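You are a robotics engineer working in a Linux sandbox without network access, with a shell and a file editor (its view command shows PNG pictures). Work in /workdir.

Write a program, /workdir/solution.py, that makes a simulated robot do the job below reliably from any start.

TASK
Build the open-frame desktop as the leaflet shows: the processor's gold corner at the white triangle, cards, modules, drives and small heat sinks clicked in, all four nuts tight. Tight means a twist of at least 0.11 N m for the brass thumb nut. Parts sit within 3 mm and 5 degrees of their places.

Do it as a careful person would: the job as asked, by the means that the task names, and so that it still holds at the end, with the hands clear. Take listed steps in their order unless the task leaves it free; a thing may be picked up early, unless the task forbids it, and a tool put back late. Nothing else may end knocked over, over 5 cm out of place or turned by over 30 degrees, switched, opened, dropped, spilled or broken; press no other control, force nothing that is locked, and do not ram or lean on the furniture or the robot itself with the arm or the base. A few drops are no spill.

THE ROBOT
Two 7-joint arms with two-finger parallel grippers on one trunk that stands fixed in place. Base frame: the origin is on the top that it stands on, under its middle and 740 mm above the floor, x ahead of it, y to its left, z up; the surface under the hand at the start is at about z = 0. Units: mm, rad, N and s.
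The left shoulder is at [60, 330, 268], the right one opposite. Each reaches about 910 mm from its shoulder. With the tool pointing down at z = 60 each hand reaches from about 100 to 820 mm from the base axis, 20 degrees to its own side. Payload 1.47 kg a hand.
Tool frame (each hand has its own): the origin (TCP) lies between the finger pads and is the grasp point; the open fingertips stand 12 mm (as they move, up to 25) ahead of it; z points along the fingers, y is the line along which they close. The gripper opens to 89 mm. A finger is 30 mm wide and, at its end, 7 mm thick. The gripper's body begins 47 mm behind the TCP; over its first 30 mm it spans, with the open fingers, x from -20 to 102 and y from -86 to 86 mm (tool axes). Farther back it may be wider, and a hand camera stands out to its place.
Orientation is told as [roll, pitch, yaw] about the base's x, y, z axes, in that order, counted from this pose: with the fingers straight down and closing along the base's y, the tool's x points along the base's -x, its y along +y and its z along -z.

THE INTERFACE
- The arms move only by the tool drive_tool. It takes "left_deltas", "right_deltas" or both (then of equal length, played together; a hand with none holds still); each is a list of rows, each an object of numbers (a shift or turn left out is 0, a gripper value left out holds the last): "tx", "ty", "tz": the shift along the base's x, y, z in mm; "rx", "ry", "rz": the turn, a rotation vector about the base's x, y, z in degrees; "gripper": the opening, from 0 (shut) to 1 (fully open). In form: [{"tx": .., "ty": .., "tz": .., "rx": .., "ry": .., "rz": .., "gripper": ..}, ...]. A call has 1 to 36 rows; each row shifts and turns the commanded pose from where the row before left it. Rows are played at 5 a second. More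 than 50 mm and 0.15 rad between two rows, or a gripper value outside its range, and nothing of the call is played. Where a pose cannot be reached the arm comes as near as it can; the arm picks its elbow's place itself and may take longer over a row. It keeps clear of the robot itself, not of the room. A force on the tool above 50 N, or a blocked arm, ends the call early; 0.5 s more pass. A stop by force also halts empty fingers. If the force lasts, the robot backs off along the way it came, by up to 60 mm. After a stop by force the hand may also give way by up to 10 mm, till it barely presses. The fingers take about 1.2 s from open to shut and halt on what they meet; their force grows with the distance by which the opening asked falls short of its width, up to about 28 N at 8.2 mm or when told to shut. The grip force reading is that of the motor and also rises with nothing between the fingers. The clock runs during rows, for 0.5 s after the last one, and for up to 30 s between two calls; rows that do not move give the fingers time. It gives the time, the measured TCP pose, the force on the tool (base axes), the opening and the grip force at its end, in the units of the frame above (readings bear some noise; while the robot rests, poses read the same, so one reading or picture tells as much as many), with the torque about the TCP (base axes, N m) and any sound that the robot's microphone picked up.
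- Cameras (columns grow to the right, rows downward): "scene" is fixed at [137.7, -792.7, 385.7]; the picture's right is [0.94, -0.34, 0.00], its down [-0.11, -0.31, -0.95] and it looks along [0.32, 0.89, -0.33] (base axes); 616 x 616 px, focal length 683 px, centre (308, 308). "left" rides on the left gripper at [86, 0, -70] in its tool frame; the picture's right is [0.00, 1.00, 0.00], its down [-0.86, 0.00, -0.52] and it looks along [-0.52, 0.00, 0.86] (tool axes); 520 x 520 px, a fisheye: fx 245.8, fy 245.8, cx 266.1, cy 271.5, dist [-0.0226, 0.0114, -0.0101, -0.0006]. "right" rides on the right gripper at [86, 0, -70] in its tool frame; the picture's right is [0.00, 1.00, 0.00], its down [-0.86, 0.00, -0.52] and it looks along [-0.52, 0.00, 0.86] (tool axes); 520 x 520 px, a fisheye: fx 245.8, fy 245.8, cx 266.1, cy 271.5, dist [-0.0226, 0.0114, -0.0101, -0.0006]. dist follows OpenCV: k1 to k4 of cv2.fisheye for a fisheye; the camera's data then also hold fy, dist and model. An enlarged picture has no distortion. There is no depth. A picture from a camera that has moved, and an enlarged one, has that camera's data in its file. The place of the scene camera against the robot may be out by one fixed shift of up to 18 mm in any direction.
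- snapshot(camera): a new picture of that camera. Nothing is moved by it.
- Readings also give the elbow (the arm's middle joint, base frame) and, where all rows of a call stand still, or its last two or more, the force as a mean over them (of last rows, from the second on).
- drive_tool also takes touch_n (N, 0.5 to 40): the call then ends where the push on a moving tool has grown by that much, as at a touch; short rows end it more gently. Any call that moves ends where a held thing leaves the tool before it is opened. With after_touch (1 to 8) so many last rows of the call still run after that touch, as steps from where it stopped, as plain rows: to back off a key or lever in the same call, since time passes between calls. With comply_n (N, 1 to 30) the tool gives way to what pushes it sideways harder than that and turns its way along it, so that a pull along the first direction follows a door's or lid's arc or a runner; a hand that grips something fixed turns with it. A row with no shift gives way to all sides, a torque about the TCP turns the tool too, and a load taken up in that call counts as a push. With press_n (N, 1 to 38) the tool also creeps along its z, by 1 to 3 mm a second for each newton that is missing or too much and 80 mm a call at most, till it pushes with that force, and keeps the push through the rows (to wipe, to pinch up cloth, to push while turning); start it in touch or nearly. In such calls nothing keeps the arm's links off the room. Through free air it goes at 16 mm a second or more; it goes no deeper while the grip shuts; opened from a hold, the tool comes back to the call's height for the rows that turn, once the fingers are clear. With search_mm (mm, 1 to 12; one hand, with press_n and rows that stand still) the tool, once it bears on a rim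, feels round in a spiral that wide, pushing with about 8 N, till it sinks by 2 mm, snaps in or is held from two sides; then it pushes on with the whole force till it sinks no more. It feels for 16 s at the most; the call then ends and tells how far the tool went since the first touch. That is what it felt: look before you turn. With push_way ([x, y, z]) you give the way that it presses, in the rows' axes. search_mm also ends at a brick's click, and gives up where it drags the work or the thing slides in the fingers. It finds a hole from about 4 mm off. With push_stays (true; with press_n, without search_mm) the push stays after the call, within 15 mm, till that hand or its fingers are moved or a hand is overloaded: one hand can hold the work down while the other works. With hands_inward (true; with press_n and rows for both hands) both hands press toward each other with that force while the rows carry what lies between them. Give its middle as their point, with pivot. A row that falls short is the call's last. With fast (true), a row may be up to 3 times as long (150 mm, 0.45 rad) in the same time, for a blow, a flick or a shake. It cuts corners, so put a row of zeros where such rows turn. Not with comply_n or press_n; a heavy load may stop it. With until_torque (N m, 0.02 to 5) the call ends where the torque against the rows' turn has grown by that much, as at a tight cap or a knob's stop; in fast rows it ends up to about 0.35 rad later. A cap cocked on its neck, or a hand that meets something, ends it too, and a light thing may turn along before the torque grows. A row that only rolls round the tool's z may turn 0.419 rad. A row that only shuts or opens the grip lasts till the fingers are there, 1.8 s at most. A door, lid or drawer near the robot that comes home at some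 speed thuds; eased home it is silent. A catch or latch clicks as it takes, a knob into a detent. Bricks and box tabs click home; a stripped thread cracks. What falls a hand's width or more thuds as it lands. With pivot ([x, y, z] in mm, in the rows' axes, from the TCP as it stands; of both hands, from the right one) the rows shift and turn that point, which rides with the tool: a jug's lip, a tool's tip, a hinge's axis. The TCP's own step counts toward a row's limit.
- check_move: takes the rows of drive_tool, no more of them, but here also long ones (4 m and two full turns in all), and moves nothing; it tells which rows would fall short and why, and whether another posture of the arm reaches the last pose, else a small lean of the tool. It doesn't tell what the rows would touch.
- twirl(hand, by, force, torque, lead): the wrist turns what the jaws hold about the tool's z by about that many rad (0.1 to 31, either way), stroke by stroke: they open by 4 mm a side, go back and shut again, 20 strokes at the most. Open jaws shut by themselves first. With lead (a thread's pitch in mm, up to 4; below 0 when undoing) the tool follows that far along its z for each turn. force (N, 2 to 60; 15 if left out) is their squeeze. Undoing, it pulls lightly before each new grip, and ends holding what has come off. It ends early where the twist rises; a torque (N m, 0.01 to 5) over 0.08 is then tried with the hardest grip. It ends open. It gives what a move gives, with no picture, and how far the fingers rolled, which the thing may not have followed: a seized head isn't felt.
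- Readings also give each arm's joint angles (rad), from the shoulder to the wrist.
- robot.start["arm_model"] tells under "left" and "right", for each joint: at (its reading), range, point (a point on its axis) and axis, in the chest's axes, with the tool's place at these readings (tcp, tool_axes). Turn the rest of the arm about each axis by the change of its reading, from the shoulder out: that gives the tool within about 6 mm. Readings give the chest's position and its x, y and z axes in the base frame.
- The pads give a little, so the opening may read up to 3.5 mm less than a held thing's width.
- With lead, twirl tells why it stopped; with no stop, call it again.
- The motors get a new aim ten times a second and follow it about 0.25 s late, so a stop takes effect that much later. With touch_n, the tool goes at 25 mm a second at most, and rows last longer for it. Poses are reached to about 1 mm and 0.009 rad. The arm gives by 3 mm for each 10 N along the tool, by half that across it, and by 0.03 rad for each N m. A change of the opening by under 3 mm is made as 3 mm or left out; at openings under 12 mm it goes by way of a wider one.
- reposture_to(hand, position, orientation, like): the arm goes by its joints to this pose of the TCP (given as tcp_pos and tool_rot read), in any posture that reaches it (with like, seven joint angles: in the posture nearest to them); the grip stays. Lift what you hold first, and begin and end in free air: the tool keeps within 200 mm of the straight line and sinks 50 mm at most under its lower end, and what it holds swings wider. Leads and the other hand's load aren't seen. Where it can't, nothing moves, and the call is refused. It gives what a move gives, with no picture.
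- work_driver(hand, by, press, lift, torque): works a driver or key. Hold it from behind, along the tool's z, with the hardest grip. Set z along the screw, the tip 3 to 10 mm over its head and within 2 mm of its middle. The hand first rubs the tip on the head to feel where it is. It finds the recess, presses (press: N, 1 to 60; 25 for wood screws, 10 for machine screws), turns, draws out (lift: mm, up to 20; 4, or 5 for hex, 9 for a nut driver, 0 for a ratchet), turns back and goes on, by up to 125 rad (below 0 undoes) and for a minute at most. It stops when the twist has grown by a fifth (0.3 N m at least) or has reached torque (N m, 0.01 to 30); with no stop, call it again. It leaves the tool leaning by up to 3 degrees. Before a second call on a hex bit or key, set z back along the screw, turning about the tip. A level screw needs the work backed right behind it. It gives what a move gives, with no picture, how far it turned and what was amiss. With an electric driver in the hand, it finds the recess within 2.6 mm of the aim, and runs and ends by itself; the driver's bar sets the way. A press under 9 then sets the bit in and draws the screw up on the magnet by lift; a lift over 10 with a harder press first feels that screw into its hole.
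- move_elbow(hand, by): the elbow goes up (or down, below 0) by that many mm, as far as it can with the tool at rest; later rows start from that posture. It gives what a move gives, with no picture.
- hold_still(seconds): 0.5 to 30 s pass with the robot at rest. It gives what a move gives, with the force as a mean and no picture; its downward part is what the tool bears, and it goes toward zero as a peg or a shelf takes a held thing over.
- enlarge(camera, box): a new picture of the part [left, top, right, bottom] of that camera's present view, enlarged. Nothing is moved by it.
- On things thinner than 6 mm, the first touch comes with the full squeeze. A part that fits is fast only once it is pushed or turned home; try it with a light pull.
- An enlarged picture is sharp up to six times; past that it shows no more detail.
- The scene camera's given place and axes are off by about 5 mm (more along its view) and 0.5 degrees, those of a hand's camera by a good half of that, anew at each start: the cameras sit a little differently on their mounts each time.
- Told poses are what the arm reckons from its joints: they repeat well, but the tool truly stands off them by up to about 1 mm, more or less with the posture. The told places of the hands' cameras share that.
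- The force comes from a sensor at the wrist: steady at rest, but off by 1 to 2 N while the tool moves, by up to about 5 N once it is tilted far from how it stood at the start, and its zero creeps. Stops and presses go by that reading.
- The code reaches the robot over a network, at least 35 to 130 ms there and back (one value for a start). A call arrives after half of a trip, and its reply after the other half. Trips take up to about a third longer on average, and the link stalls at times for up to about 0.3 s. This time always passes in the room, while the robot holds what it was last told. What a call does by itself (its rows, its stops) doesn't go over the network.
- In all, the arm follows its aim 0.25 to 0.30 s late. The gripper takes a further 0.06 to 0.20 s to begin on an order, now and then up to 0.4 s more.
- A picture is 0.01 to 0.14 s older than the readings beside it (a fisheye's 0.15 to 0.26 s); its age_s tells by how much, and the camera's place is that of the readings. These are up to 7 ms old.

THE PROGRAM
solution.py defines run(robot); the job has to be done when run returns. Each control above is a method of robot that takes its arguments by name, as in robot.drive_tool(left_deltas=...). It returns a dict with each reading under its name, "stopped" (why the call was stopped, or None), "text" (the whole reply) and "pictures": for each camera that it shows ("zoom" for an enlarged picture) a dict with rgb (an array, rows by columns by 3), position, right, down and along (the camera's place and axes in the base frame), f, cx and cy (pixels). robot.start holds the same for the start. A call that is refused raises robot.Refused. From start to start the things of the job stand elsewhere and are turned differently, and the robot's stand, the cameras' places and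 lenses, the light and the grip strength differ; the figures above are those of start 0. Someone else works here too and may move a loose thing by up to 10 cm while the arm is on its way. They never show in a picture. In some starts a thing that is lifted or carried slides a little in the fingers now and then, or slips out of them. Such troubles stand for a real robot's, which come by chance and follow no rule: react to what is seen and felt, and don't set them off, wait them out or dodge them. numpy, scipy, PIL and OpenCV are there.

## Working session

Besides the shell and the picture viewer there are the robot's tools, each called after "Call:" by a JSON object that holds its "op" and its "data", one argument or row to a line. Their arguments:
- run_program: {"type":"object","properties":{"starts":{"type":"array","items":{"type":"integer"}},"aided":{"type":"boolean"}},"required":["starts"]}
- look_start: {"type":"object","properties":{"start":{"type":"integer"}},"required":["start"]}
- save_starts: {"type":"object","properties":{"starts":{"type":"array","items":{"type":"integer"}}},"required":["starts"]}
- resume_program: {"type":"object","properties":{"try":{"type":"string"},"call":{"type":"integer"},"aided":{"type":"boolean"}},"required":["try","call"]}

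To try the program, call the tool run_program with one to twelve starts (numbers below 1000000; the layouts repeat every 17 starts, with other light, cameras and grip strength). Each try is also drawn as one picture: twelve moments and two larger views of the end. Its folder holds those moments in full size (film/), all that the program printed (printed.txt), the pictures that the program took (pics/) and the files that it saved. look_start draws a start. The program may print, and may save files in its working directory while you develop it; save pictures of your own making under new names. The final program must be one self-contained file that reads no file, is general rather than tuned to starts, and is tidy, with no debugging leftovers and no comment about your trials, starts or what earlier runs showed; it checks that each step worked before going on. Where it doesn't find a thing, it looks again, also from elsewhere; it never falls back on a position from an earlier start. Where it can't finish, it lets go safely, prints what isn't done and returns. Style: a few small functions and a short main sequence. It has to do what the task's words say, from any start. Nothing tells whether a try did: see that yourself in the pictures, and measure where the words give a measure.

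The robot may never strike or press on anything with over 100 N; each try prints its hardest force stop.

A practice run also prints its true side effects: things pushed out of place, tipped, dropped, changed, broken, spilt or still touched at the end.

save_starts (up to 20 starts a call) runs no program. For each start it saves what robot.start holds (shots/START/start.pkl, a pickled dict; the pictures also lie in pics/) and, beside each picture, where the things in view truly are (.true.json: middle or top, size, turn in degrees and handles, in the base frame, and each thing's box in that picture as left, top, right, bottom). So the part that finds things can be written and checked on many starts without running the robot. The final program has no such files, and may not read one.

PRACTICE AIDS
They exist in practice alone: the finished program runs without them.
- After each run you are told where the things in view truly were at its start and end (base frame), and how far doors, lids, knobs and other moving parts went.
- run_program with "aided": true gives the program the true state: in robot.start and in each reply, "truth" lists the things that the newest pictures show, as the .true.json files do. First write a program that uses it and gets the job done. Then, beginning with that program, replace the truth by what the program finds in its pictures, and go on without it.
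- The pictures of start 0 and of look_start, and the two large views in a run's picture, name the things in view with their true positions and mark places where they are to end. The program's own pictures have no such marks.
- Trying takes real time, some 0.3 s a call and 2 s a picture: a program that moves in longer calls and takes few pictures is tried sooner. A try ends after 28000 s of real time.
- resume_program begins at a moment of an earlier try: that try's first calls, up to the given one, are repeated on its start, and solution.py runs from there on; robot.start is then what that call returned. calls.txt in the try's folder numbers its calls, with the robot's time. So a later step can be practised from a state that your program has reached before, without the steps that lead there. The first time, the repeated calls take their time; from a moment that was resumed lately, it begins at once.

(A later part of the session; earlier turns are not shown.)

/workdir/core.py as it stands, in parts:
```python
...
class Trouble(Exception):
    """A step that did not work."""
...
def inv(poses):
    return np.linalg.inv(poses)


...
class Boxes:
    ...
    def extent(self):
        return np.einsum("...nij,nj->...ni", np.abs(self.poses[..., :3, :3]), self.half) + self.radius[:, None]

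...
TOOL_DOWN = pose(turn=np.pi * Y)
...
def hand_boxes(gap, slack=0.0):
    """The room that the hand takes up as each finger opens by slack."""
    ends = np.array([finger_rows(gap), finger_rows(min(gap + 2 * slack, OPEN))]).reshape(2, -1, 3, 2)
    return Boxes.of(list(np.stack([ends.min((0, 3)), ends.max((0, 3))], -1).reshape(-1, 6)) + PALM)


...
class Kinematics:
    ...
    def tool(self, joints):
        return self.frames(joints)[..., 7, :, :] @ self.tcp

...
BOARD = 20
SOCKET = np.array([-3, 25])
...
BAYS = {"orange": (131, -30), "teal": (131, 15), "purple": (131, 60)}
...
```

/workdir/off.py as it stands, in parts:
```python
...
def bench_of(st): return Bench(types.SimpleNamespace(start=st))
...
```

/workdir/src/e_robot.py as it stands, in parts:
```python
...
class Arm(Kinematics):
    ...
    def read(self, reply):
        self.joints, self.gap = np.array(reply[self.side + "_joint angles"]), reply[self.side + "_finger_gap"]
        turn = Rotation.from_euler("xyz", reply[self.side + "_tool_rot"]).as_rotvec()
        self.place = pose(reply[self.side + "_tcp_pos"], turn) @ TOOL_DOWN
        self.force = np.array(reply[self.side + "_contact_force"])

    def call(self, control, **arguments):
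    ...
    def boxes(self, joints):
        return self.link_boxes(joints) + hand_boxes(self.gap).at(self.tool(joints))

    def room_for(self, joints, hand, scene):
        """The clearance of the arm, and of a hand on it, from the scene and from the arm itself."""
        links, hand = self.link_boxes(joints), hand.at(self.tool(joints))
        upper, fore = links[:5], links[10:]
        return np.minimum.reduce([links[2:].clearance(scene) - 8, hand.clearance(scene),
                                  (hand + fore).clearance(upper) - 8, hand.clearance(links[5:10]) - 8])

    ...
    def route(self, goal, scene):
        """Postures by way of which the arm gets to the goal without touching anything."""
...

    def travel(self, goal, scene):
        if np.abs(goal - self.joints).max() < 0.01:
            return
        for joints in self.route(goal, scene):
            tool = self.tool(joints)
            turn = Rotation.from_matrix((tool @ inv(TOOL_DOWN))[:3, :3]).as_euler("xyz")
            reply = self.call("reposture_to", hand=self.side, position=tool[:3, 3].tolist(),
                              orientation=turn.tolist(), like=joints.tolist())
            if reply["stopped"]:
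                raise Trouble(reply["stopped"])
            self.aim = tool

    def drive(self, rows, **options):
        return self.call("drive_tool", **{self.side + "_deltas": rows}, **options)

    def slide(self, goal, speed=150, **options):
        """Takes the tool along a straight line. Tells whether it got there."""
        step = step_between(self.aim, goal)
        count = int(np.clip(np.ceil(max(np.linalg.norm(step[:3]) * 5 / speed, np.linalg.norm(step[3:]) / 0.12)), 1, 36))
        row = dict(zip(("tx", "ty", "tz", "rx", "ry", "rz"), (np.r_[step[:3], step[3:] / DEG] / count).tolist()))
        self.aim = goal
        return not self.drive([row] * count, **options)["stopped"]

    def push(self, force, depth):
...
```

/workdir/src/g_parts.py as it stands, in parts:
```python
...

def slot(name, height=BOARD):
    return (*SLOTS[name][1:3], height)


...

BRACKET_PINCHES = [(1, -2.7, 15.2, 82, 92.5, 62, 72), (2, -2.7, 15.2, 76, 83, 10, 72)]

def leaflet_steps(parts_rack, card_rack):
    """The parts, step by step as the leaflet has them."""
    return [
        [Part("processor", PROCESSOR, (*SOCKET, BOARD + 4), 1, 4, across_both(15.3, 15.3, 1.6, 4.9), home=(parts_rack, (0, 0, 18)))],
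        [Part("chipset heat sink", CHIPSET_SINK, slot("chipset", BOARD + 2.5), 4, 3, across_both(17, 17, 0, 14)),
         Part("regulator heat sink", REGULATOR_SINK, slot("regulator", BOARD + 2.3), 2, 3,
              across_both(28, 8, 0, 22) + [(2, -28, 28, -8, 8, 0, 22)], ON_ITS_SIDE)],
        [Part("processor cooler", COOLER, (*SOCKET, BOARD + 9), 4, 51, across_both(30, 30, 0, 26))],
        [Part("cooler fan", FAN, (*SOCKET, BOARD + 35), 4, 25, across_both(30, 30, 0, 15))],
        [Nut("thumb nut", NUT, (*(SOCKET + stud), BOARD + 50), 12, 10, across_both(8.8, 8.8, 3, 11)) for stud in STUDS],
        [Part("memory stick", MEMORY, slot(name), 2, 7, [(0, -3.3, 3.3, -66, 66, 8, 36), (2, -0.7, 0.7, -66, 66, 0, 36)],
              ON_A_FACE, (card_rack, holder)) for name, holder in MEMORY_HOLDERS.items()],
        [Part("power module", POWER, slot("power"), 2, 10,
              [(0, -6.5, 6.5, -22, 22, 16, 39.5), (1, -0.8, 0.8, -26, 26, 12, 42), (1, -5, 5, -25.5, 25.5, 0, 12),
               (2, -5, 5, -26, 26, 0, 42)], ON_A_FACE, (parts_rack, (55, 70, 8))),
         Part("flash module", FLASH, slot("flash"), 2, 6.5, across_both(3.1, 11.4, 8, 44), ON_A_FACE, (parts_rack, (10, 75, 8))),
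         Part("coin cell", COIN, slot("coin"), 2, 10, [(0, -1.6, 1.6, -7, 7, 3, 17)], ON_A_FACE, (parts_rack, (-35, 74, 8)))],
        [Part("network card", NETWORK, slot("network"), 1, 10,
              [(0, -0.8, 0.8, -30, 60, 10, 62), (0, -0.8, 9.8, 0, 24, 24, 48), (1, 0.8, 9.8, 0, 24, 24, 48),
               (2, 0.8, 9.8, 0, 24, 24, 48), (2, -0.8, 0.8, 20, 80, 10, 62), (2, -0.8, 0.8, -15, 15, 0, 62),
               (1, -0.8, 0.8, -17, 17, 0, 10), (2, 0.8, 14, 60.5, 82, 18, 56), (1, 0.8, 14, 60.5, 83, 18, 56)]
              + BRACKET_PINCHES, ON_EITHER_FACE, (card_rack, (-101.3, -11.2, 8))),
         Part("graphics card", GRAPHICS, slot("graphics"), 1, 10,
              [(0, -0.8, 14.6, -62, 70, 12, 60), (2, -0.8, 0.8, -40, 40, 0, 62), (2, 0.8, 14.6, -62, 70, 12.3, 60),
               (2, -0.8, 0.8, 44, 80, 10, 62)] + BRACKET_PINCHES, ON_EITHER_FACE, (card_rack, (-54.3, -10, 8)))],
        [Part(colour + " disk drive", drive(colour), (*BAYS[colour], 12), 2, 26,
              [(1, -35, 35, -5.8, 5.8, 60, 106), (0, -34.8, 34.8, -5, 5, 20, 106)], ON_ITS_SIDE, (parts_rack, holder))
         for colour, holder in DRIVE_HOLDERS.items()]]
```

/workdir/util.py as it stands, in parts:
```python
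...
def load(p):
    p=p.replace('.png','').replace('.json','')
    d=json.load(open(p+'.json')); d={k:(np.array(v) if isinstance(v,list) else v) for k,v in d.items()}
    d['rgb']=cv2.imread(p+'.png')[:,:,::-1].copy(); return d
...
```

```bash
cd /workdir && cat devlog.py exp_all.py build.py lg.py ov.py off.py dev.py
```

```text
"""logging wrappers used only while developing"""
import pickle,time,sys,os,functools,numpy as np,cv2
sys.path.insert(0,'/workdir')
LOG=open('dev.txt','w'); N=[0]; T0=time.time(); TRUTH={}; ROBOT=[None]; FITS=[]; JOINTS=False
def log(*a): print(*a,file=LOG,flush=True)
def r(x,n=1): return (np.round(np.asarray(x,float),n)+0).tolist()
class Spy:
    def __init__(s,robot): pickle.dump(robot.start,open('start.pkl','wb')); s._r=robot; s.start=robot.start; s.Refused=robot.Refused; s.last=None
    def __getattr__(s,name):
        f=getattr(s._r,name)
        def g(**k):
            N[0]+=1
            try: rep=f(**k)
            except s.Refused as e: log(N[0],name,'REFUSED',e); raise
            for t in rep.get('truth') or []: TRUTH.setdefault(t['name'],[]).append((N[0],t))
            if name not in('enlarge','snapshot'):
                s.last=rep; opts={a:b for a,b in k.items() if not a.endswith('_deltas') and a not in('like','position','orientation')}
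                side=k.get('hand') or ('left' if 'left_deltas' in k else 'right' if 'right_deltas' in k else None)
                rows=k.get(str(side)+'_deltas'); d=''
                if rows: d='%dx'%len(rows)+str({a:round(b*(1 if a=='gripper' else len(rows)),2) for a,b in rows[0].items() if abs(b)>.004 or a=='gripper'})
                extra={a:b for a,b in rep.items() if b and 'joints allow' not in a and not a.startswith(('left','right','chest','stopped in','hardest')) and a not in('text','pictures','time','truth','stops so far','head pan, tilt')}
                if 'stopped' in extra: extra['stopped']=extra['stopped'].split(':',1)[-1][:55]
                if side: log(' ',N[0],'t%.0f'%rep['time'],name[:5],side[0],d.replace("'",''),str(opts).replace("'",''),'->',r(rep[side+'_tcp_pos']),'F',r(rep[side+'_contact_force']),'g',rep[side+'_finger_gap'],extra or '',*(['J',r(rep[side+'_joint angles'],2),'E',r(rep[side+'_elbow'],0)] if name=='twirl' or 'blocked' in str(rep['stopped']) or JOINTS else []))
                if name=='twirl' or 'search_mm' in k or (rep.get('heard') and rep['heard']!='snap'): log('     TEXT',' | '.join(l for l in rep['text'].split('\n') if not l.startswith(('left_','right_','chest','time')))[:600])
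            return rep
        return g
def near(name,p):
    c=[t['centre'] for n,t in TRUTH.get(name,TRUTH.get('brass '+name,[]))[-12:]]
    return r(min((p-np.array(x) for x in c),key=np.linalg.norm)) if c else ''
def install(G):
    fit0=G['fit']; depth=[0]
    def wrap(name,show=None):
        f=G[name]
        @functools.wraps(f)
        def g(*a,**k):
            t0=time.time(); depth[0]+=1
            try: out=f(*a,**k)
            except G['Trouble'] as e: log(name,'TROUBLE',e); raise
            finally: depth[0]-=1
            if show: log(name,show(a,k,out),'(%.1fs)'%(time.time()-t0))
            return out
        G[name]=g
    wrap('search',lambda a,k,o:'%s r%d q%.2f at %s up %s err %s'%(a[1].name,a[4],o[1],r(G['placed'](o[0],a[1].shape.middle)),r(o[0][2,:3],2),near(a[1].name,G['placed'](o[0],a[1].shape.middle))))
    wrap('calibrate',lambda a,k,o:'%s q%.2f %s'%(a[1].side,o,r(G['step_between'](np.eye(4),a[1].mount)*[1,1,1,1e3,1e3,1e3])))
    wrap('choose',lambda a,k,o:'%s %s %s'%(a[1].name,o[0].side,[(r(g.widths[0]),r(g.tools[0,:3,3],0),r(g.tools[0,:3,2],2),r(g.costs[0])) for g in o[1]]))
    for n in('locate','meeting','take','offer'): wrap(n)
    def fit(shape,guess,views,spread,others=(),axes=np.eye(4),**k):
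        out=fit0(shape,guess,views,spread,others,axes,**k); who=sys._getframe(1).f_code.co_name
        if who in('take','check_hold','check_frame','check_seat','standing'):
            c=G['pose'](shape.middle); d=G['step_between'](guess@c,out[0]@c); R=axes[:3,:3]
            log('  fit',who,'#%d'%N[0],'q%.2f'%out[1],'d',r(d[:3]@R,2),r(d[3:]@R*57.3),'f%d'%views[0].lens['f'])
            FITS.append((N[0],who)); os.makedirs('ov',exist_ok=True); v=views[0]
            im=(255*(v.rgb/255)**.7).astype(np.uint8); p=G['placed'](out[0],shape.edges[0]); p=p[v.sees(p,[(shape,out[0])]+list(others))]
            u=np.rint(v.pixels(p)).astype(int); im[u[:,1],u[:,0]]=im[u[:,1]+1,u[:,0]]=im[u[:,1],u[:,0]+1]=(255,0,255); cv2.imwrite('ov/%04d_%s.jpg'%(N[0],who),im[:,:,::-1])
            pickle.dump(dict(solids=shape.solids,guess=guess,out=out,spread=spread,axes=axes,others=[(s.solids,p) for s,p in others],
                views=[dict(jpg=cv2.imencode('.png',v.rgb)[1],lens=v.lens,told=v.told,mount=v.mount.copy(),gains=v.gains,riders=[(s.solids,p) for s,p in v.riders]) for v in views]),open('ov/%04d_%s.pkl'%(N[0],who),'wb'))
        return out
    G['fit']=fit
def save_state(b,tag):
    things=[b.frame,b.leaflet,*b.racks,*b.parts]; bases=things+list(b.arms)
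    pickle.dump(dict(n=N[0],walls=(b.back,b.left),unknown=(b.unknown.poses,b.unknown.half,b.unknown.radius),arms=[(a.mount,a.gains,a.aim,a.first_view.lens) for a in b.arms],
      things=[(t.name,t.local,bases.index(t.base) if t.base else None,getattr(t,'done',False)) for t in things]),open('state_%s.pkl'%tag,'wb')); log('STATE',tag,'call',N[0],'real %.0f'%(time.time()-T0))
def load_state(G,b,path):
    s=pickle.load(open(path,'rb')); things=[b.frame,b.leaflet,*b.racks,*b.parts]; bases=things+list(b.arms); N[0]=s['n']
    b.set_walls(*s['walls']); b.unknown=G['Boxes'](*s['unknown'])
    for a,(m,g,aim,_) in zip(b.arms,s['arms']): a.mount[:]=m; a.gains=g; a.aim=aim
    for t,(n,l,k,done) in zip(things,s['things']): t.local=l; t.base=None if k is None else bases[k]; t.done=done
def resume(G,robot,run,tag):
    s=int(run.split('start')[1]); st=pickle.load(open(f'/workdir/shots/{s%17}/start.pkl','rb')) if not os.path.exists(f'/workdir/runs/{run}/start.pkl') else pickle.load(open(f'/workdir/runs/{run}/start.pkl','rb'))
    now=robot.start; robot.start=st; b=G['Bench'](robot); pickle.dump(st,open('start.pkl','wb'))
    rep=robot._r.hold_still(seconds=0.5) 
    for a in b.arms: a.read(rep)
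    log('resumed',[r(a.joints,2) for a in b.arms])
    load_state(G,b,f'/workdir/runs/{run}/state_{tag}.pkl'); N[0]+=1
    return b
import sys; sys.path.insert(0,'/workdir')
import devlog, traceback
from devlog import log, r
SURE=0.14
def run(robot):
    devlog.install(globals()); robot=devlog.Spy(robot)
    bench=Bench(robot); survey(bench); devlog.save_state(bench,'survey'); log('walls',bench.back,bench.left)
    for k,part in enumerate(bench.parts):
        log('=====',part.name); devlog.save_state(bench,k); arm=None
        try:
            locate(bench,part); arm=fetch(bench,part); seat=offer(bench,arm); S=bench.frame.place@seat
            def h(tag):
                d=step_between(S,part.place); log('HEIGHT',tag,r(d[:3]@bench.frame.place[:3,:3],1),'F',r(arm.force),'clicks',arm.clicks); return d[2]
            c0=arm.clicks
            arm.push(4,part.depth+8); z=h('touch')
            if isinstance(part,Nut):
                for i in range(5):
                    rep=arm.call('twirl',hand=arm.side,by=25,lead=0.7,torque=0.15); h('twirl')
                    if rep['stopped'] or 'rose' in rep['text'] or 'rises' in rep['text']: break
                part.put(S,bench.frame); withdraw(arm,18)
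            else:
                if z>2.5: arm.push(9,z+8); z=h('9N')
                if z>max(2.5,part.depth-3):
                    arm.drive([{'tz':0}]*5,press_n=10,push_way=[0,0,-1],search_mm=3); z=h('search'); arm.call('hold_still',seconds=.5); arm.aim=arm.place; arm.push(3,3);h('after')
                click=k not in (0,3,4)
                if click: arm.push(15,z+12); h('15N')
                check_hold(bench,arm); h('seen'); part.put(S,bench.frame); withdraw(arm,arm.gap)
                if click and arm.clicks==c0: log('PRESSED',press_home(bench,part))
            place,q=standing(bench,part); log('STANDING',r(step_between(S,place)*[1,1,1,57,57,57]),'q',r(q,2),'truth',devlog.near(part.name,placed(S,part.shape.middle)))
        except Trouble as e:
            log('FAILED',e)
            for a in bench.arms:
                if a.held:
                    a.slide(raised(a.place,60)); part.put(part.place); part.local=None; a.held=None; bench.go(a,a.parked); a.open_to(89)
    for a in bench.arms: bench.park(a)
    devlog.save_state(bench,'end')
def standing(bench,part):
    return fit(part.shape,part.place,views_round(bench,part.outline(10),230,1),np.array([1,1,2,.02,.02,.02]),bench.sights(part))
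import glob,sys,re
def text(f):
    s=open(f).read()
    s=re.sub(r'^#[<>].*\n','',s,flags=re.M)
    return re.sub(r'\bP\((-?[\d.]+)\)',lambda m:'%g'%(round(float(m.group(1)),1)+0),s).strip('\n')
core='\n\n\n'.join(text(f) for f in sorted(glob.glob('/workdir/src/[a-z]_*.py')))+'\n'
open('/workdir/core.py','w').write(core)
if len(sys.argv)>1:
    open('/workdir/solution.py','w').write(core+''.join('\n\n'+open(f).read() for f in sys.argv[1:] if f!='final'))
"""lg.py RUN [part indices | -v idx]: compact view of dev.txt"""
import sys,re
t=open(f'/workdir/runs/{sys.argv[1]}/dev.txt').read().split('=====')
verbose='-v' in sys.argv; idx=[int(a) for a in sys.argv[2:] if a!='-v'] or range(len(t)-1)
for k in idx:
    L=t[k+1].splitlines(); out=[]
    if verbose:
        print(k,'\n'.join(l[:210].replace(', ',',') for l in L if not ' repos ' in l or 'stopped' in l or 'heard' in l)); continue
    for l in L[1:]:
        w=l.split()
        if l.startswith('STATE'): out.append('@'+w[3])
        elif l.startswith('  fit'): out.append('%s%s:%.1f'%({'take':'T','check_hold':'h','check_frame':'f'}.get(w[1],'s'),w[3][2:],sum(x*x for x in eval(re.search(r'd (\[.*?\])',l).group(1)))**.5))
        elif l.startswith('search'): out.append('S'+re.search(r'r(\d+) q(\S+)',l).group(1)+'q'+re.search(r' q\d(\S+)',l).group(1))
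        elif l.startswith('choose') and 'TROUBLE' not in l: m=re.search(r'(left|right) (\[.*\])',l); g=eval(m.group(2)); out.append(m.group(1)[0].upper()+str([x[0] for x in g]).replace(' ','')) if g[0][3] else None
        elif l.startswith('HEIGHT'): out.append(w[1]+re.search(r'\[.*?\]',l).group(0).replace(' ',''))
        elif l.startswith(('FAILED','PRESSED','STANDING','RETRY')): out.append(l.replace(', ',',')[:130])
        elif 'heard' in l and 'TEXT' not in l: out.append('<'+re.search(r"'heard': '(.*?)'",l).group(1)+'>')
        elif 'passed its limit' in l or 'left the' in l or 'REFUSED' in l: out.append('!'+l.strip()[:12]+l[-60:])
    print(k,L[0].strip()[:9],*out)
"""ov.py COLS run:part:who[:k] ... or run:n,n ; SIZE env"""
import sys,glob,cv2,re,os
from util import *
ims=[]; S=int(os.environ.get('S',390))
for a in sys.argv[2:]:
    run,*rest=a.split(':')
    if len(rest)==1: ns=rest[0].split(',')
    else:
        t=open(f'runs/{run}/dev.txt').read().split('=====')[int(rest[0])+1]; al=re.findall(r'fit (\w+) #(\d+)',t)
        ns=[al[int(k)][1] for k in rest[1].split(',')]
    for n in ns:
        f=glob.glob(f'runs/{run}/ov/{int(n):04d}_*.jpg')[0]; im=cv2.resize(cv2.imread(f)[:,:,::-1],(S,S),interpolation=cv2.INTER_AREA); cv2.putText(im,run.split('_')[1][5:]+' '+f.split('/')[-1][:-4],(3,14),0,.5,(255,255,0)); ims.append(im)
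save('v/a.png',tile(ims,int(sys.argv[1])))
"""offline benches: live(run) from a try's pictures, old(s) from the stored layouts"""
from dev import *
import os,types
from core import *
import core as C
def truth(s):
    T={}
    for f in glob.glob(f'/workdir/shots/{s%17}/pics/*.true.json'):
        for t in json.load(open(f))['things']: T[t['name'],tuple(t['centre'])]=t
    for t in data(s%17)['truth'].values(): T[t['name'],tuple(t['centre'])]=t
    return list(T.values())
def err(T,p,place): return min([np.linalg.norm(placed(place,p.shape.middle)-t['centre']) for t in T if t['name'].endswith(p.name)] or [-1])
def bench_of(st): return Bench(types.SimpleNamespace(start=st))
def live(run,first=8,last=27):
    b=bench_of(pickle.load(open(f'/workdir/runs/{run}/start.pkl','rb'))); s=pickle.load(open(f'/workdir/runs/{run}/state_survey.pkl','rb'))
    b.set_walls(*s['walls'])
    for a,(m,g,_,_) in zip(b.arms,s['arms']): a.mount[:]=m
    for t,(n,l,k,d) in zip([b.frame,b.leaflet,*b.racks],s['things']): t.local=l
    calls=[l.split() for l in open(f'/workdir/runs/{run}/dev.txt') if ' repos ' in l]; V=[]
    for f in sorted(glob.glob(f'/workdir/runs/{run}/pics/*zoom*.png')):
        n=int(os.path.basename(f).split('_')[0])
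        if n>s['n']: continue
        side=[c[3] for c in calls if int(c[0])<n][-1]; a=b.arms[side=='r']; V.append((n,View(load(f),a.mount,a.gains))); a.gains=V[-1][1].gains
    return b,[v for n,v in sorted(V,key=lambda x:x[0])][first:last]
def old(s):
    M=mounts(); D=data(s); b=bench_of(pickle.load(open(f'/workdir/shots/{s}/start.pkl','rb'))); L=pickle.load(open(f'/workdir/data/lay{s}.pkl','rb'))
    for t,p in zip([b.frame,b.leaflet,*b.racks],L): t.put(p)
    V=[View(r[1],M[s,r[0]].copy(),riders=[(hand_shape(89),r[3])]) for r in D['survey']]
    b.set_walls(table_edge(V,0,b.leaflet.place[0,3]+120),table_edge(V,1,b.left-40)+6)
    return b,V
"""dev helpers: parametrised models (P(..) marks in models.txt), overlay, joint refinement"""
import re,pickle,copy,numpy as np,cv2,scipy.sparse as sp,scipy.sparse.linalg as spl
import core as C
from core import pose,inv,placed,turned,nudged,unit,DEG,X,Y,Z,View,Shape,step_between
from util import *
SRC='/workdir/src/f_models.py'
PAT=re.compile(r'P\((-?[\d.]+)\)')
def section(name):
    t=open(SRC).read(); m=re.search(r'#<'+name+r'\n(.*?)#>\n',t,re.S); return t,m
def solids(name,vals=None):
    t,m=section(name); s=m.group(1)
    v0=[float(x) for x in PAT.findall(s)]; it=iter(v0 if vals is None else vals)
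    g=dict(vars(C)); exec(PAT.sub(lambda k:'(%r)'%float(next(it)),s),g); return g[name],np.array(v0)
def shape(name): return Shape(solids(name)[0])
def store(name,vals):
    t,m=section(name); it=iter(vals); s=PAT.sub(lambda k:'P(%g)'%(round(next(it),2)+0),m.group(1))
    open(SRC,'w').write(t[:m.start(1)]+s+t[m.end(1):])
def ends_of(sol): return np.concatenate([np.stack(p,1) for _,(l,h) in sol for p in ((l,np.roll(l,1,0)),(h,np.roll(h,1,0)),(l,h))])
def overlay(v,things,k=1,g=.7,col=(255,0,255)):
    im=cv2.resize(gam(v.rgb,g),None,fx=k,fy=k,interpolation=cv2.INTER_CUBIC)
    for s,T in things:
        p=placed(T,s.edges[0]); p=p[v.sees(p,things)]
        for u in v.pixels(p): 
            u=np.rint((u+.5)*k-.5).astype(int); im[u[1],u[0]]=col
    return im
def hand(rec,gap=88.8): return (Shape([C.box('black',*r[:6]) for r in C.finger_rows(gap)[:4]]),rec[3])
def data(s): return pickle.load(open(f'/workdir/data/s{s}.pkl','rb'))
def refine(name,groups,rounds=(1,.5,.3,.2,.15),psig=1.5,slip=(.3,.001),limit=1500,verbose=True,write=True):
    """groups: dicts with pose, views, spread (6), optional others, mount_spread; poses/mounts are updated in place"""
    sol,v0=solids(name); v=v0.copy(); n=len(v)
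    for g in groups: g['state']=np.zeros(12+6*len(g['views'])); g['p0']=g['pose'].copy(); g['m0']=g['views'][0].mount.copy(); g['t0']=[w.told.copy() for w in g['views']]
    sl=np.repeat(slip,3)
    for grain in rounds:
        sol,_=solids(name,v); S=Shape(sol); E=ends_of(sol); dE=np.array([(ends_of(solids(name,v+.01*np.eye(n)[i])[0])-E)*100 for i in range(n)]).reshape(n,-1,2,3)
        blocks=[]
        for g in groups:
            R=[];TR=[]; ms=g.get('mount_spread',np.zeros(6))
            for k,w in enumerate(g['views']):
                t=C.trace(w,S,g['pose'],g.get('others',[]),grain,limit)
                if t is None: continue
                q=placed(inv(g['pose']),t.points); d=E[:,1]-E[:,0]; L=(d*d).sum(1)+1e-9
                f=((q@d.T-(E[:,0]*d).sum(1))/L).clip(0,1); dist=(q*q).sum(1)[:,None]-2*q@E[:,0].T+(E[:,0]**2).sum(1)-2*f*(q@d.T-(E[:,0]*d).sum(1))+f*f*L
                e=dist.argmin(1); f=f[np.arange(len(q)),e]
                local=placed(inv(w.camera),t.points)
                s=np.stack([C.pixels_of(w.lens,local+.01*a)-C.pixels_of(w.lens,local) for a in np.eye(3)],1); s=100*(s*t.across[:,None]).sum(2)
                o=turned(w.camera,s); oc=-np.c_[s,np.cross(local,s)]
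                r=np.zeros((len(q),n+len(g['state'])))
                r[:,:n]=np.einsum('nij,ij->in',dE[:,e,0]*(1-f)[:,None]+dE[:,e,1]*f[:,None],o@g['pose'][:3,:3])*psig
                r[:,n:n+6]=np.c_[o,np.cross(t.points-g['pose'][:3,3],o)]*g['spread']; r[:,n+6:n+12]=oc*ms; r[:,n+12+6*k:n+18+6*k]=oc*sl
                R.append(r.astype(np.float32)); TR.append(t)
            if R: blocks.append((g,np.vstack(R),*(np.concatenate([getattr(t,k) for t in TR]) for k in('weights','places','strengths')),np.zeros(len(g['state']))))
        dv=np.zeros(n)
        for width in (4,3,2,1.5,1.2,1,1,1):
            A=np.eye(n); b=-(v-v0)/psig; keep=[]; sup=[]
            for g,R,W,Pl,St,ch in blocks:
                pull=St*np.exp(-((Pl-(R@np.r_[dv,ch])[:,None])/width)**2/2); ps=pull.sum(1); tr=W*ps/(ps+.25)*.3; aim=(pull*Pl).sum(1)/(ps+1e-9)
                H=(R.T*tr)@R; r=R.T@(tr*aim); Hi=np.linalg.inv(H[n:,n:]+np.eye(len(ch))); rg=r[n:]-g['state']
                A+=H[:n,:n]-H[:n,n:]@Hi@H[n:,:n]; b+=r[:n]-H[:n,n:]@Hi@rg; keep.append((Hi,rg,H[n:,:n])); sup.append(W@np.minimum(1,1.6*ps)/W.sum())
            dv=np.linalg.solve(A,b)
            for (g,R,W,Pl,St,ch),(Hi,rg,Hc) in zip(blocks,keep): ch[:]=Hi@(rg-Hc@dv)
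        v=v+dv*psig
        for g,R,W,Pl,St,ch in blocks:
            g['state']+=ch; s=g['state']; g['pose']=nudged(g['p0'],s[:6]*g['spread'])
            if 'mount_spread' in g: g['views'][0].mount[:]=g['m0']@nudged(np.eye(4),s[6:12]*g['mount_spread'])
            for w,t0,x in zip(g['views'],g['t0'],s[12:].reshape(-1,6)): w.told=t0@nudged(np.eye(4),x*sl)
        if verbose: print(name,'grain',grain,'support %.2f'%np.mean(sup),'max change %.2f'%np.abs(dv*psig).max())
    if write: store(name,v)
    return v,np.sqrt(np.diag(np.linalg.inv(A)))*psig
def mounts(): return pickle.load(open('/workdir/mounts.pkl','rb'))
def closeups(s,name,M=None,D=None):
    M=M or mounts(); D=D or data(s); out=[]
    for k,recs in D['close'].items():
        if k[0]==name: out.append((D['truth'][k],[View(r[1],M[s,r[0]].copy(),riders=[hand(r)]) for r in recs]))
    return out
def run6(name):
    M=mounts(); out=[]
    for p in pickle.load(open('/workdir/runs/006_start0/log.pkl','rb'))[name]:
        out.append(View(p,M[0,'left' if name in('network card','graphics card','memory stick') else 'right'].copy()))
    return out
def cam(v): c=v.camera; return dict(v.lens,cx=v.lens['cx']-.5,cy=v.lens['cy']-.5,rgb=v.rgb,position=c[:3,3],right=c[:3,0],down=c[:3,1],along=c[:3,2])
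def rect(v,T,axes,at,x0,x1,y0,y1,s,step=10,g=.6): return grid(gam(plane(cam(v),T,axes,at,x0,x1,y0,y1,s)[0],g),x0,x1,y0,y1,s,step)
```

```bash
cd /workdir && cat util.py && ls runs | tail -30 && ls runs/014_start0 && python3 lg.py 014_start0 && cat runs/014_start0/printed.txt | tail -30
```

```text
import json,glob,numpy as np,cv2
def load(p):
    p=p.replace('.png','').replace('.json','')
    d=json.load(open(p+'.json')); d={k:(np.array(v) if isinstance(v,list) else v) for k,v in d.items()}
    d['rgb']=cv2.imread(p+'.png')[:,:,::-1].copy(); return d
def save(p,im): cv2.imwrite(p,np.ascontiguousarray(im[:,:,::-1]) if im.ndim==3 else im)
def project(c,P):
    P=np.asarray(P,float); R=np.array([c['right'],c['down'],c['along']]); q=(P-c['position'])@R.T
    if c.get('model')=='fisheye':
        r=np.hypot(q[...,0],q[...,1]); th=np.arctan2(r,q[...,2]); k=c['dist']
        td=th*(1+k[0]*th**2+k[1]*th**4+k[2]*th**6+k[3]*th**8); s=td/np.maximum(r,1e-9)
        return np.stack([c['cx']+c['f']*s*q[...,0],c['cy']+c['fy']*s*q[...,1]],-1)
    z=np.where(q[...,2]>1e-6,q[...,2],1e-6)
    return np.stack([c['cx']+c['f']*q[...,0]/z,c['cy']+c['f']*q[...,1]/z],-1)
def tile(ims,n):
    h=max(i.shape[0] for i in ims); w=max(i.shape[1] for i in ims)
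    o=np.zeros((h*((len(ims)+n-1)//n),w*n,3),np.uint8)
    for k,i in enumerate(ims):
        if i.ndim==2: i=np.dstack([i]*3)
        o[k//n*h:k//n*h+i.shape[0],k%n*w:k%n*w+i.shape[1]]=i
    return o
def grid(im,x0,x1,y0,y1,s,step,flip=True):
    im=im.copy()
    for x in range(int(np.ceil(x0/step))*step,int(x1),step):
        u=int(round((x-x0)*s)); im[::5,u]=(255,0,0); cv2.putText(im,str(x),(u+1,10),0,.38,(255,255,0))
    for y in range(int(np.floor(y0/step)+1)*step,int(y1)+1,step):
        v=min(int(round((y1-y)*s)),len(im)-1); im[v,::5]=(255,0,0); cv2.putText(im,str(y),(0,v-1),0,.38,(255,255,0))
    return im
def plane(c,T,axes,at,x0,x1,y0,y1,s):
    V,U=np.meshgrid(np.arange(y1,y0,-1/s),np.arange(x0,x1,1/s),indexing='ij'); P=np.full(U.shape+(3,),float(at)); P[...,axes[0]]=U; P[...,axes[1]]=V
    P=P@T[:3,:3].T+T[:3,3]; uv=project(c,P).astype(np.float32)
    return cv2.remap(c['rgb'],uv[...,0],uv[...,1],cv2.INTER_CUBIC),uv,P
def gam(im,g=.6): return (255*(im/255)**g).astype(np.uint8)
def draw_boxes(im,c,B,col=(255,0,0),k=1):
    import itertools
    S=np.array(list(itertools.product((-1,1),repeat=3))); g=np.random.default_rng(0).normal(size=(150,3)); g/=np.linalg.norm(g,axis=1)[:,None]
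    for T,h,r in zip(B.poses,B.half,B.radius):
        P=((S*h)@T[:3,:3].T+T[:3,3])[:,None]+g*r
        if ((P-c['position'])@c['along']).min()<30: continue
        uv=project(c,P.reshape(-1,3))*k
        cv2.polylines(im,[cv2.convexHull(uv.astype(np.int32))],True,col,1)
004_start0
005_start0
006_start0
007_start0
008_start1
009_start0
009_start10
010_start1
010_start2
010_start3
010_start4
010_start6
010_start7
010_start8
010_start9
011_start11
011_start12
011_start13
011_start14
011_start15
011_start16
011_start5
012_start10
012_start2
013_start2
014_start0
014_start12
014_start2
014_start5
015_start12
calls.txt
dev.txt
film
film.png
ov
pics
printed.txt
solution.py
start.pkl
state_0.pkl
state_1.pkl
state_10.pkl
state_11.pkl
state_2.pkl
state_3.pkl
state_4.pkl
state_5.pkl
state_6.pkl
state_7.pkl
state_8.pkl
state_9.pkl
state_survey.pkl
0 processor @97 S20q.53 L[30.6] T.46:0.7 h.09:1.4 h.20:2.1 f.17:1.7 h.20:0.2 f.13:0.3 touch[0.4,1.2,0.8] h.19:0.4 seen[0.7,0.9,0.6] s.26:2.3 STANDING [2.4,-0.5,-0.1,-0.4,-3.4,-0.5] q 0.26 truth [-2.2,0.9,-1.5]
1 chipset h @138 S20q.63 L[34.0] T.52:0.6 h.41:0.4 h.36:0.5 f.17:0.5 h.30:0.3 f.12:0.3 touch[0.0,0.2,-0.8] 15N[0.0,0.2,-0.8] h.31:0.1 seen[0.0,0.4,-0.8] <snap> PRESSED True s.68:1.2 STANDING [-0.2,-0.1,-1.1,-0.1,0.2,0.0] q 0.68 truth [-0.3,1.1,0.3]
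2 regulator @186 S20q.27 FAILED no grip gets the regulator heat sink into its place
3 processor @193 S20q.42 L[60.0] T.23:1.3 h.33:0.9 h.31:0.7 f.21:0.5 h.35:0.5 f.19:0.5 touch[-0.1,0.0,2.3] h.33:2.0 seen[0.4,-1.8,0.9] s.30:3.7 STANDING [-1.7,0.0,-3.2,1.2,-0.7,-0.1] q 0.3 truth [0.7,1.0,-2.2]
4 cooler fa @235 S20q.68 L[60.0] T.50:0.7 h.46:1.4 h.38:0.5 f.18:0.3 h.36:0.1 f.15:0.2 touch[0.1,0.4,3.3] 9N[0.5,0.5,3.3] h.30:0.2 seen[0.3,0.6,3.3] s.27:1.5 STANDING [0.5,-0.7,1.4,0.3,-2.2,-0.1] q 0.27 truth [-0.6,1.0,-1.7]
5 thumb nut @276 S20q.89 L[17.6] T.59:0.3 h.31:2.2 h.19:0.9 f.09:1.3 h.31:0.3 f.07:1.6 FAILED the frame is no longer where it was <thud>
6 thumb nut @310 S20q.87 L[17.6] T.55:1.7 h.32:1.6 h.46:1.0 f.23:0.8 h.48:0.2 f.22:0.5 touch[0.0,0.1,10.8] twirl[0.4,-2.3,7.0] twirl[0.5,-2.1,5.0] twirl[1.2,2.5,4.3] s.61:0.8 STANDING [0.0,-0.3,0.7,0.0,0.1,0.1] q 0.61 truth 
7 thumb nut @350 S20q.84 L[17.6] T.55:1.2 h.28:1.6 h.21:1.2 f.20:0.6 h.48:0.4 f.20:0.3 touch[0.1,0.7,10.7] twirl[0.4,-2.1,6.6] twirl[0.3,-2.9,4.4] twirl[2.3,0.4,4.8] s.63:0.6 STANDING [-0.1,-0.4,-0.4,-0.1,0.0,0.0] q 0.63 truth 
8 thumb nut @391 S20q.84 R[17.6] T.35:1.4 h.21:1.8 h.23:0.5 f.19:1.6 h.21:0.4 f.20:0.2 touch[-0.3,0.1,11.0] twirl[0.1,-2.4,6.0] twirl[-0.5,-1.6,5.0] twirl[1.5,-1.7,4.0] s.60:1.4 STANDING [-0.1,1.4,-0.2,-0.2,-0.1,-0.2] q 0.6 truth 
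9 memory st @430 S20q.42 L[6.6] T.47:0.6 h.38:0.9 h.21:0.5 f.17:1.6 h.19:0.9 f.14:0.4 touch[0.3,0.2,3.1] 9N[0.4,0.5,3.1] 15N[0.7,0.5,3.1] h.14:0.5 seen[0.8,0.1,2.8] !476 t1171 drfter the stop); the commanded pose is now the measured one'} PRESSED False s.01:0.7 STANDING [-0.7,-0.4,0.0,-1.6,0.0,0.0] q 0.01 truth [0.6,2.9,-2.3]
10 memory st @483 S20q.32 L[6.6] T.43:0.6 h.34:0.9 h.22:0.3 f.17:0.1 h.20:0.2 f.08:0.3 touch[-0.4,0.1,3.2] 9N[-0.2,0.4,3.2] 15N[-0.1,0.5,3.2] h.31:0.4 seen[0.0,0.8,3.4] <snap> PRESSED True s.37:2.6 STANDING [0.1,0.2,2.6,-0.1,-0.9,-0.1] q 0.37 truth [-0.1,0.5,-3.1]
11 power mod @532 S20q.38 R[52.0,13.0] T.24:0.7 h.16:1.1 h.18:0.9 T.23:0.9 h.18:2.1 !567 repostur67 reposture_to REFUSED it found no way there; nothing moved FAILED reposture_to was refused: it found no way there; nothing moved !570 repostur70 reposture_to REFUSED it found no way there; nothing moved
Traceback (most recent call last):
  File "solution.py", line 1481, in run
    a.slide(raised(a.place,60)); part.put(part.place); part.local=None; a.held=None; bench.go(a,a.parked); a.open_to(89)
                                                                                     ~~~~~~~~^^^^^^^^^^^^
  File "solution.py", line 1104, in go
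    arm.travel(joints, self.scene(arm))
    ~~~~~~~~~~^^^^^^^^^^^^^^^^^^^^^^^^^
  File "solution.py", line 792, in travel
    reply = self.call("reposture_to", hand=self.side, position=tool[:3, 3].tolist(),
  File "solution.py", line 724, in call
    raise Trouble(f"{control} was refused: {refusal}") from None
<run_path>.Trouble: reposture_to was refused: it found no way there; nothing moved
```

View /workdir/start0/pics/000_scene.png

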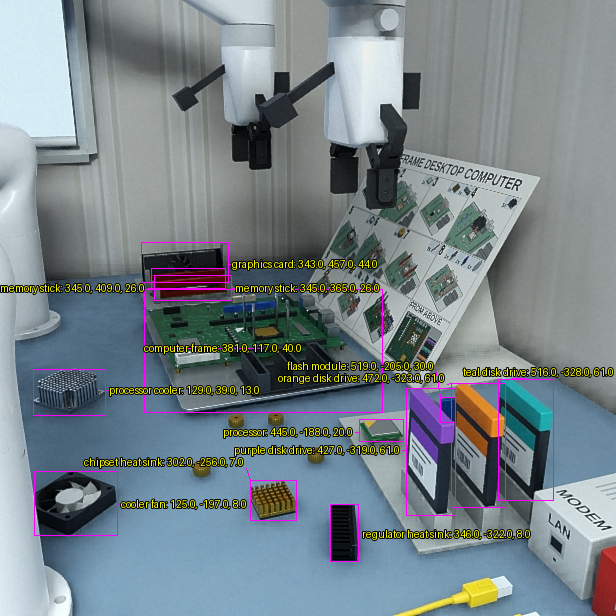

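```bash
cd /workdir && export OMP_NUM_THREADS=1 OPENBLAS_NUM_THREADS=1 && python3 - <<'E'
import re
def sub(f,a,b,n=1):
    s=open(f).read(); assert s.count(a)>=1,(f,a); open(f,'w').write(s.replace(a,b) if n==0 else s.replace(a,b,n))
f='src/e_robot.py'
s=open(f).read(); i=s.index('    def travel('); j=s.index('    def drive(')
s=s[:i]+'''    def travel(self, goal, scene):
        if np.abs(goal - self.joints).max() > 0.04:
            for joints in self.route(goal, scene):
                self.swing(joints)

    def swing(self, goal, splits=3):
        """Goes straight by the joints: in stages, where the tool would stray far or the robot refuses the whole way."""
        tools = self.tool(np.linspace(self.joints, goal, 13))
        path, chord = tools[:, :3, 3], np.linspace(*tools[[0, -1], :3, 3], 13)
        reply = None
        if not splits or np.linalg.norm(path - chord, axis=1).max() < 120 and path[:, 2].min() > chord[:, 2].min() - 35:
            turn = Rotation.from_matrix((tools[-1] @ inv(TOOL_DOWN))[:3, :3]).as_euler("xyz")
            with contextlib.suppress(Trouble) if splits else contextlib.nullcontext():
                reply = self.call("reposture_to", hand=self.side, position=path[-1].tolist(), orientation=turn.tolist(), like=goal.tolist())
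        if reply is None:
            self.swing((self.joints + goal) / 2, splits - 1)
            self.swing(goal, splits - 1)
        elif reply["stopped"]:
            raise Trouble(reply["stopped"])
        else:
            self.aim = tools[-1]

'''+s[j:]
open(f,'w').write(s)
f='src/g_parts.py'
sub(f,'def slot(name, height=BOARD):','def slot(name, height=BOARD + 4):')
sub(f,'(*SOCKET, BOARD + 4), 1, 4,','(*SOCKET, BOARD + 5), 1, 4,')
sub(f,'slot("chipset", BOARD + 2.5)','slot("chipset", BOARD + 2)')
sub(f,'slot("regulator", BOARD + 2.3)','slot("regulator", BOARD + 2)')
sub(f,'(*SOCKET, BOARD + 9), 4, 51','(*SOCKET, BOARD + 10), 4, 50')
sub(f,'(*SOCKET, BOARD + 35), 4, 25','(*SOCKET, BOARD + 36), 4, 24')
sub(f,'BOARD + 50), 12, 10','BOARD + 51), 12, 9')
sub(f,'slot(name), 2, 7,','slot(name), 2, 3,')
sub(f,'slot("power"), 2, 10','slot("power"), 2, 6')
sub(f,'slot("flash"), 2, 6.5','slot("flash"), 2, 3.5')
sub(f,'slot("coin"), 2, 10','slot("coin"), 2, 6')
sub(f,'slot("network"), 1, 10','slot("network"), 1, 6')
sub(f,'slot("graphics"), 1, 10','slot("graphics"), 1, 6')
sub(f,'(*BAYS[colour], 12), 2, 26','(*BAYS[colour], 18), 2, 20.5')
sub(f,'BRACKET_PINCHES = [(1, -2.7, 15.2, 82, 92.5, 62, 72), (2, -2.7, 15.2, 76, 83, 10, 72)]','BRACKET_PINCH = (2, -2.7, 15.2, 76, 83, 10, 72)')
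sub(f,'''(1, 0.8, 14, 60.5, 83, 18, 56)]
              + BRACKET_PINCHES,''','''(1, 0.8, 14, 60.5, 83, 18, 56),
               BRACKET_PINCH],''')
sub(f,'(2, -0.8, 0.8, 44, 80, 10, 62)] + BRACKET_PINCHES,','(2, -0.8, 0.8, 44, 80, 10, 62), BRACKET_PINCH],')
E
python3 build.py && python3 - <<'E'
from off import *
b=bench_of(pickle.load(open('shots/0/start.pkl','rb')))
for a in b.arms:
  for q in ([0,-1,0,2.5,0,1.64,0],[0,-.5,0,1.5,0,1.7,0],[0,-.6,0,1.4,0,1.9,0],[0,-.7,0,1.6,0,1.9,0],[0,-.8,0,1.7,0,1.9,0]):
    q=np.array(q,float); T=a.tool(q); B=a.boxes(q); e=B.extent(); print(a.side,q,T[:3,3].round(),T[:3,2].round(2),(B.poses[:,:3,3]-e).min(0).round(),(B.poses[:,:3,3]+e).max(0).round(),a.room_for(q[None],hand_boxes(89),b.room))
print(a.limits.round(2))
E
grep -n "^  56[0-9] \|^  570" runs/014_start0/dev.txt | cut -c1-200; python3 - <<'E'
import json,glob
T={}
for s in range(17):
  for f in glob.glob(f'/workdir/shots/{s}/pics/*.true.json'):
    for t in json.load(open(f))['things']: T.setdefault(t['name'],set()).add(s)
print({k:len(v) for k,v in T.items()})
E
```

```text
left [ 0.   -1.    0.    2.5   0.    1.64  0.  ] [254. 330. 325.] [ 0. -0. -1.] [-219.  207. -100.] [356. 447. 622.] [22.]
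left [ 0.  -0.5  0.   1.5  0.   1.7  0. ] [386. 330. 610.] [ 0.43  0.   -0.9 ] [-105.  207. -100.] [452. 447. 882.] [22.]
left [ 0.  -0.6  0.   1.4  0.   1.9  0. ] [304. 330. 643.] [ 0.43  0.   -0.9 ] [-148.  207. -100.] [370. 447. 915.] [22.]
left [ 0.  -0.7  0.   1.6  0.   1.9  0. ] [286. 330. 593.] [ 0.33  0.   -0.94] [-167.  207. -100.] [361. 447. 874.] [22.]
left [ 0.  -0.8  0.   1.7  0.   1.9  0. ] [261. 330. 576.] [ 0.33  0.   -0.94] [-192.  207. -100.] [336. 447. 858.] [22.]
right [ 0.   -1.    0.    2.5   0.    1.64  0.  ] [ 255. -330.  325.] [ 0. -0. -1.] [-219. -447. -100.] [ 357. -207.  622.] [22.]
right [ 0.  -0.5  0.   1.5  0.   1.7  0. ] [ 386. -330.  610.] [ 0.43  0.   -0.9 ] [-104. -447. -100.] [ 452. -207.  882.] [22.]
right [ 0.  -0.6  0.   1.4  0.   1.9  0. ] [ 304. -330.  643.] [ 0.43  0.   -0.9 ] [-148. -447. -100.] [ 370. -207.  915.] [22.]
right [ 0.  -0.7  0.   1.6  0.   1.9  0. ] [ 286. -330.  592.] [ 0.33  0.   -0.94] [-167. -447. -100.] [ 361. -207.  874.] [22.]
right [ 0.  -0.8  0.   1.7  0.   1.9  0. ] [ 261. -330.  576.] [ 0.33  0.   -0.94] [-192. -447. -100.] [ 336. -207.  858.] [22.]
[[-3.05 -2.02 -3.05 -0.05 -3.05 -1.66 -3.05]
 [ 3.05  2.06  3.05  3.16  3.05  3.11  3.05]]
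523:  560 t1290 drive l 7x{tx: 11.13, ty: -15.13, tz: -8.15} {touch_n: 5} -> [398.0, -93.2, 159.4] F [-3.1, 3.8, -0.9] g 20.8 
524:  561 t1292 drive l 1x{gripper: 0.0} {} -> [397.8, -93.3, 159.6] F [-3.4, 3.4, -0.4] g 12.8 
525:  562 t1293 drive r 1x{gripper: 0.67} {} -> [395.1, -118.4, 165.1] F [-0.1, -0.6, -0.2] g 60.0 
526:  563 t1294 drive r 4x{tx: -29.95, ty: -44.92, tz: 35.57, rx: 0.05, ry: 0.1, rz: 0.15} {} -> [365.0, -164.1, 200.4] F [0.0, -0.4, -0.4] g 60.0 
529:  566 t1300 repos r  {hand: right} -> [230.1, -423.0, 325.6] F [0.1, -0.1, 0.5] g 60.0 
533:  568 t1301 drive l 2x{tx: 0.7, ty: -0.07, tz: 59.5, rx: 0.02, ry: 0.22, rz: 0.08} {} -> [397.7, -92.7, 218.7] F [-3.1, 3.4, -1.6] g 12.8 
534:  569 t1302 repos r  {hand: right} -> [230.4, -422.9, 325.6] F [0.2, -0.2, 0.4] g 60.0 
{'computer frame': 17, 'processor': 17, 'processor cooler': 17, 'cooler fan': 17, 'network card': 17, 'graphics card': 17, 'memory stick': 17, 'teal disk drive': 17, 'orange disk drive': 17, 'purple disk drive': 17, 'power module': 17, 'flash module': 17, 'coin cell': 15, 'chipset heat sink': 17, 'regulator heat sink': 17, 'brass thumb nut': 2}
```

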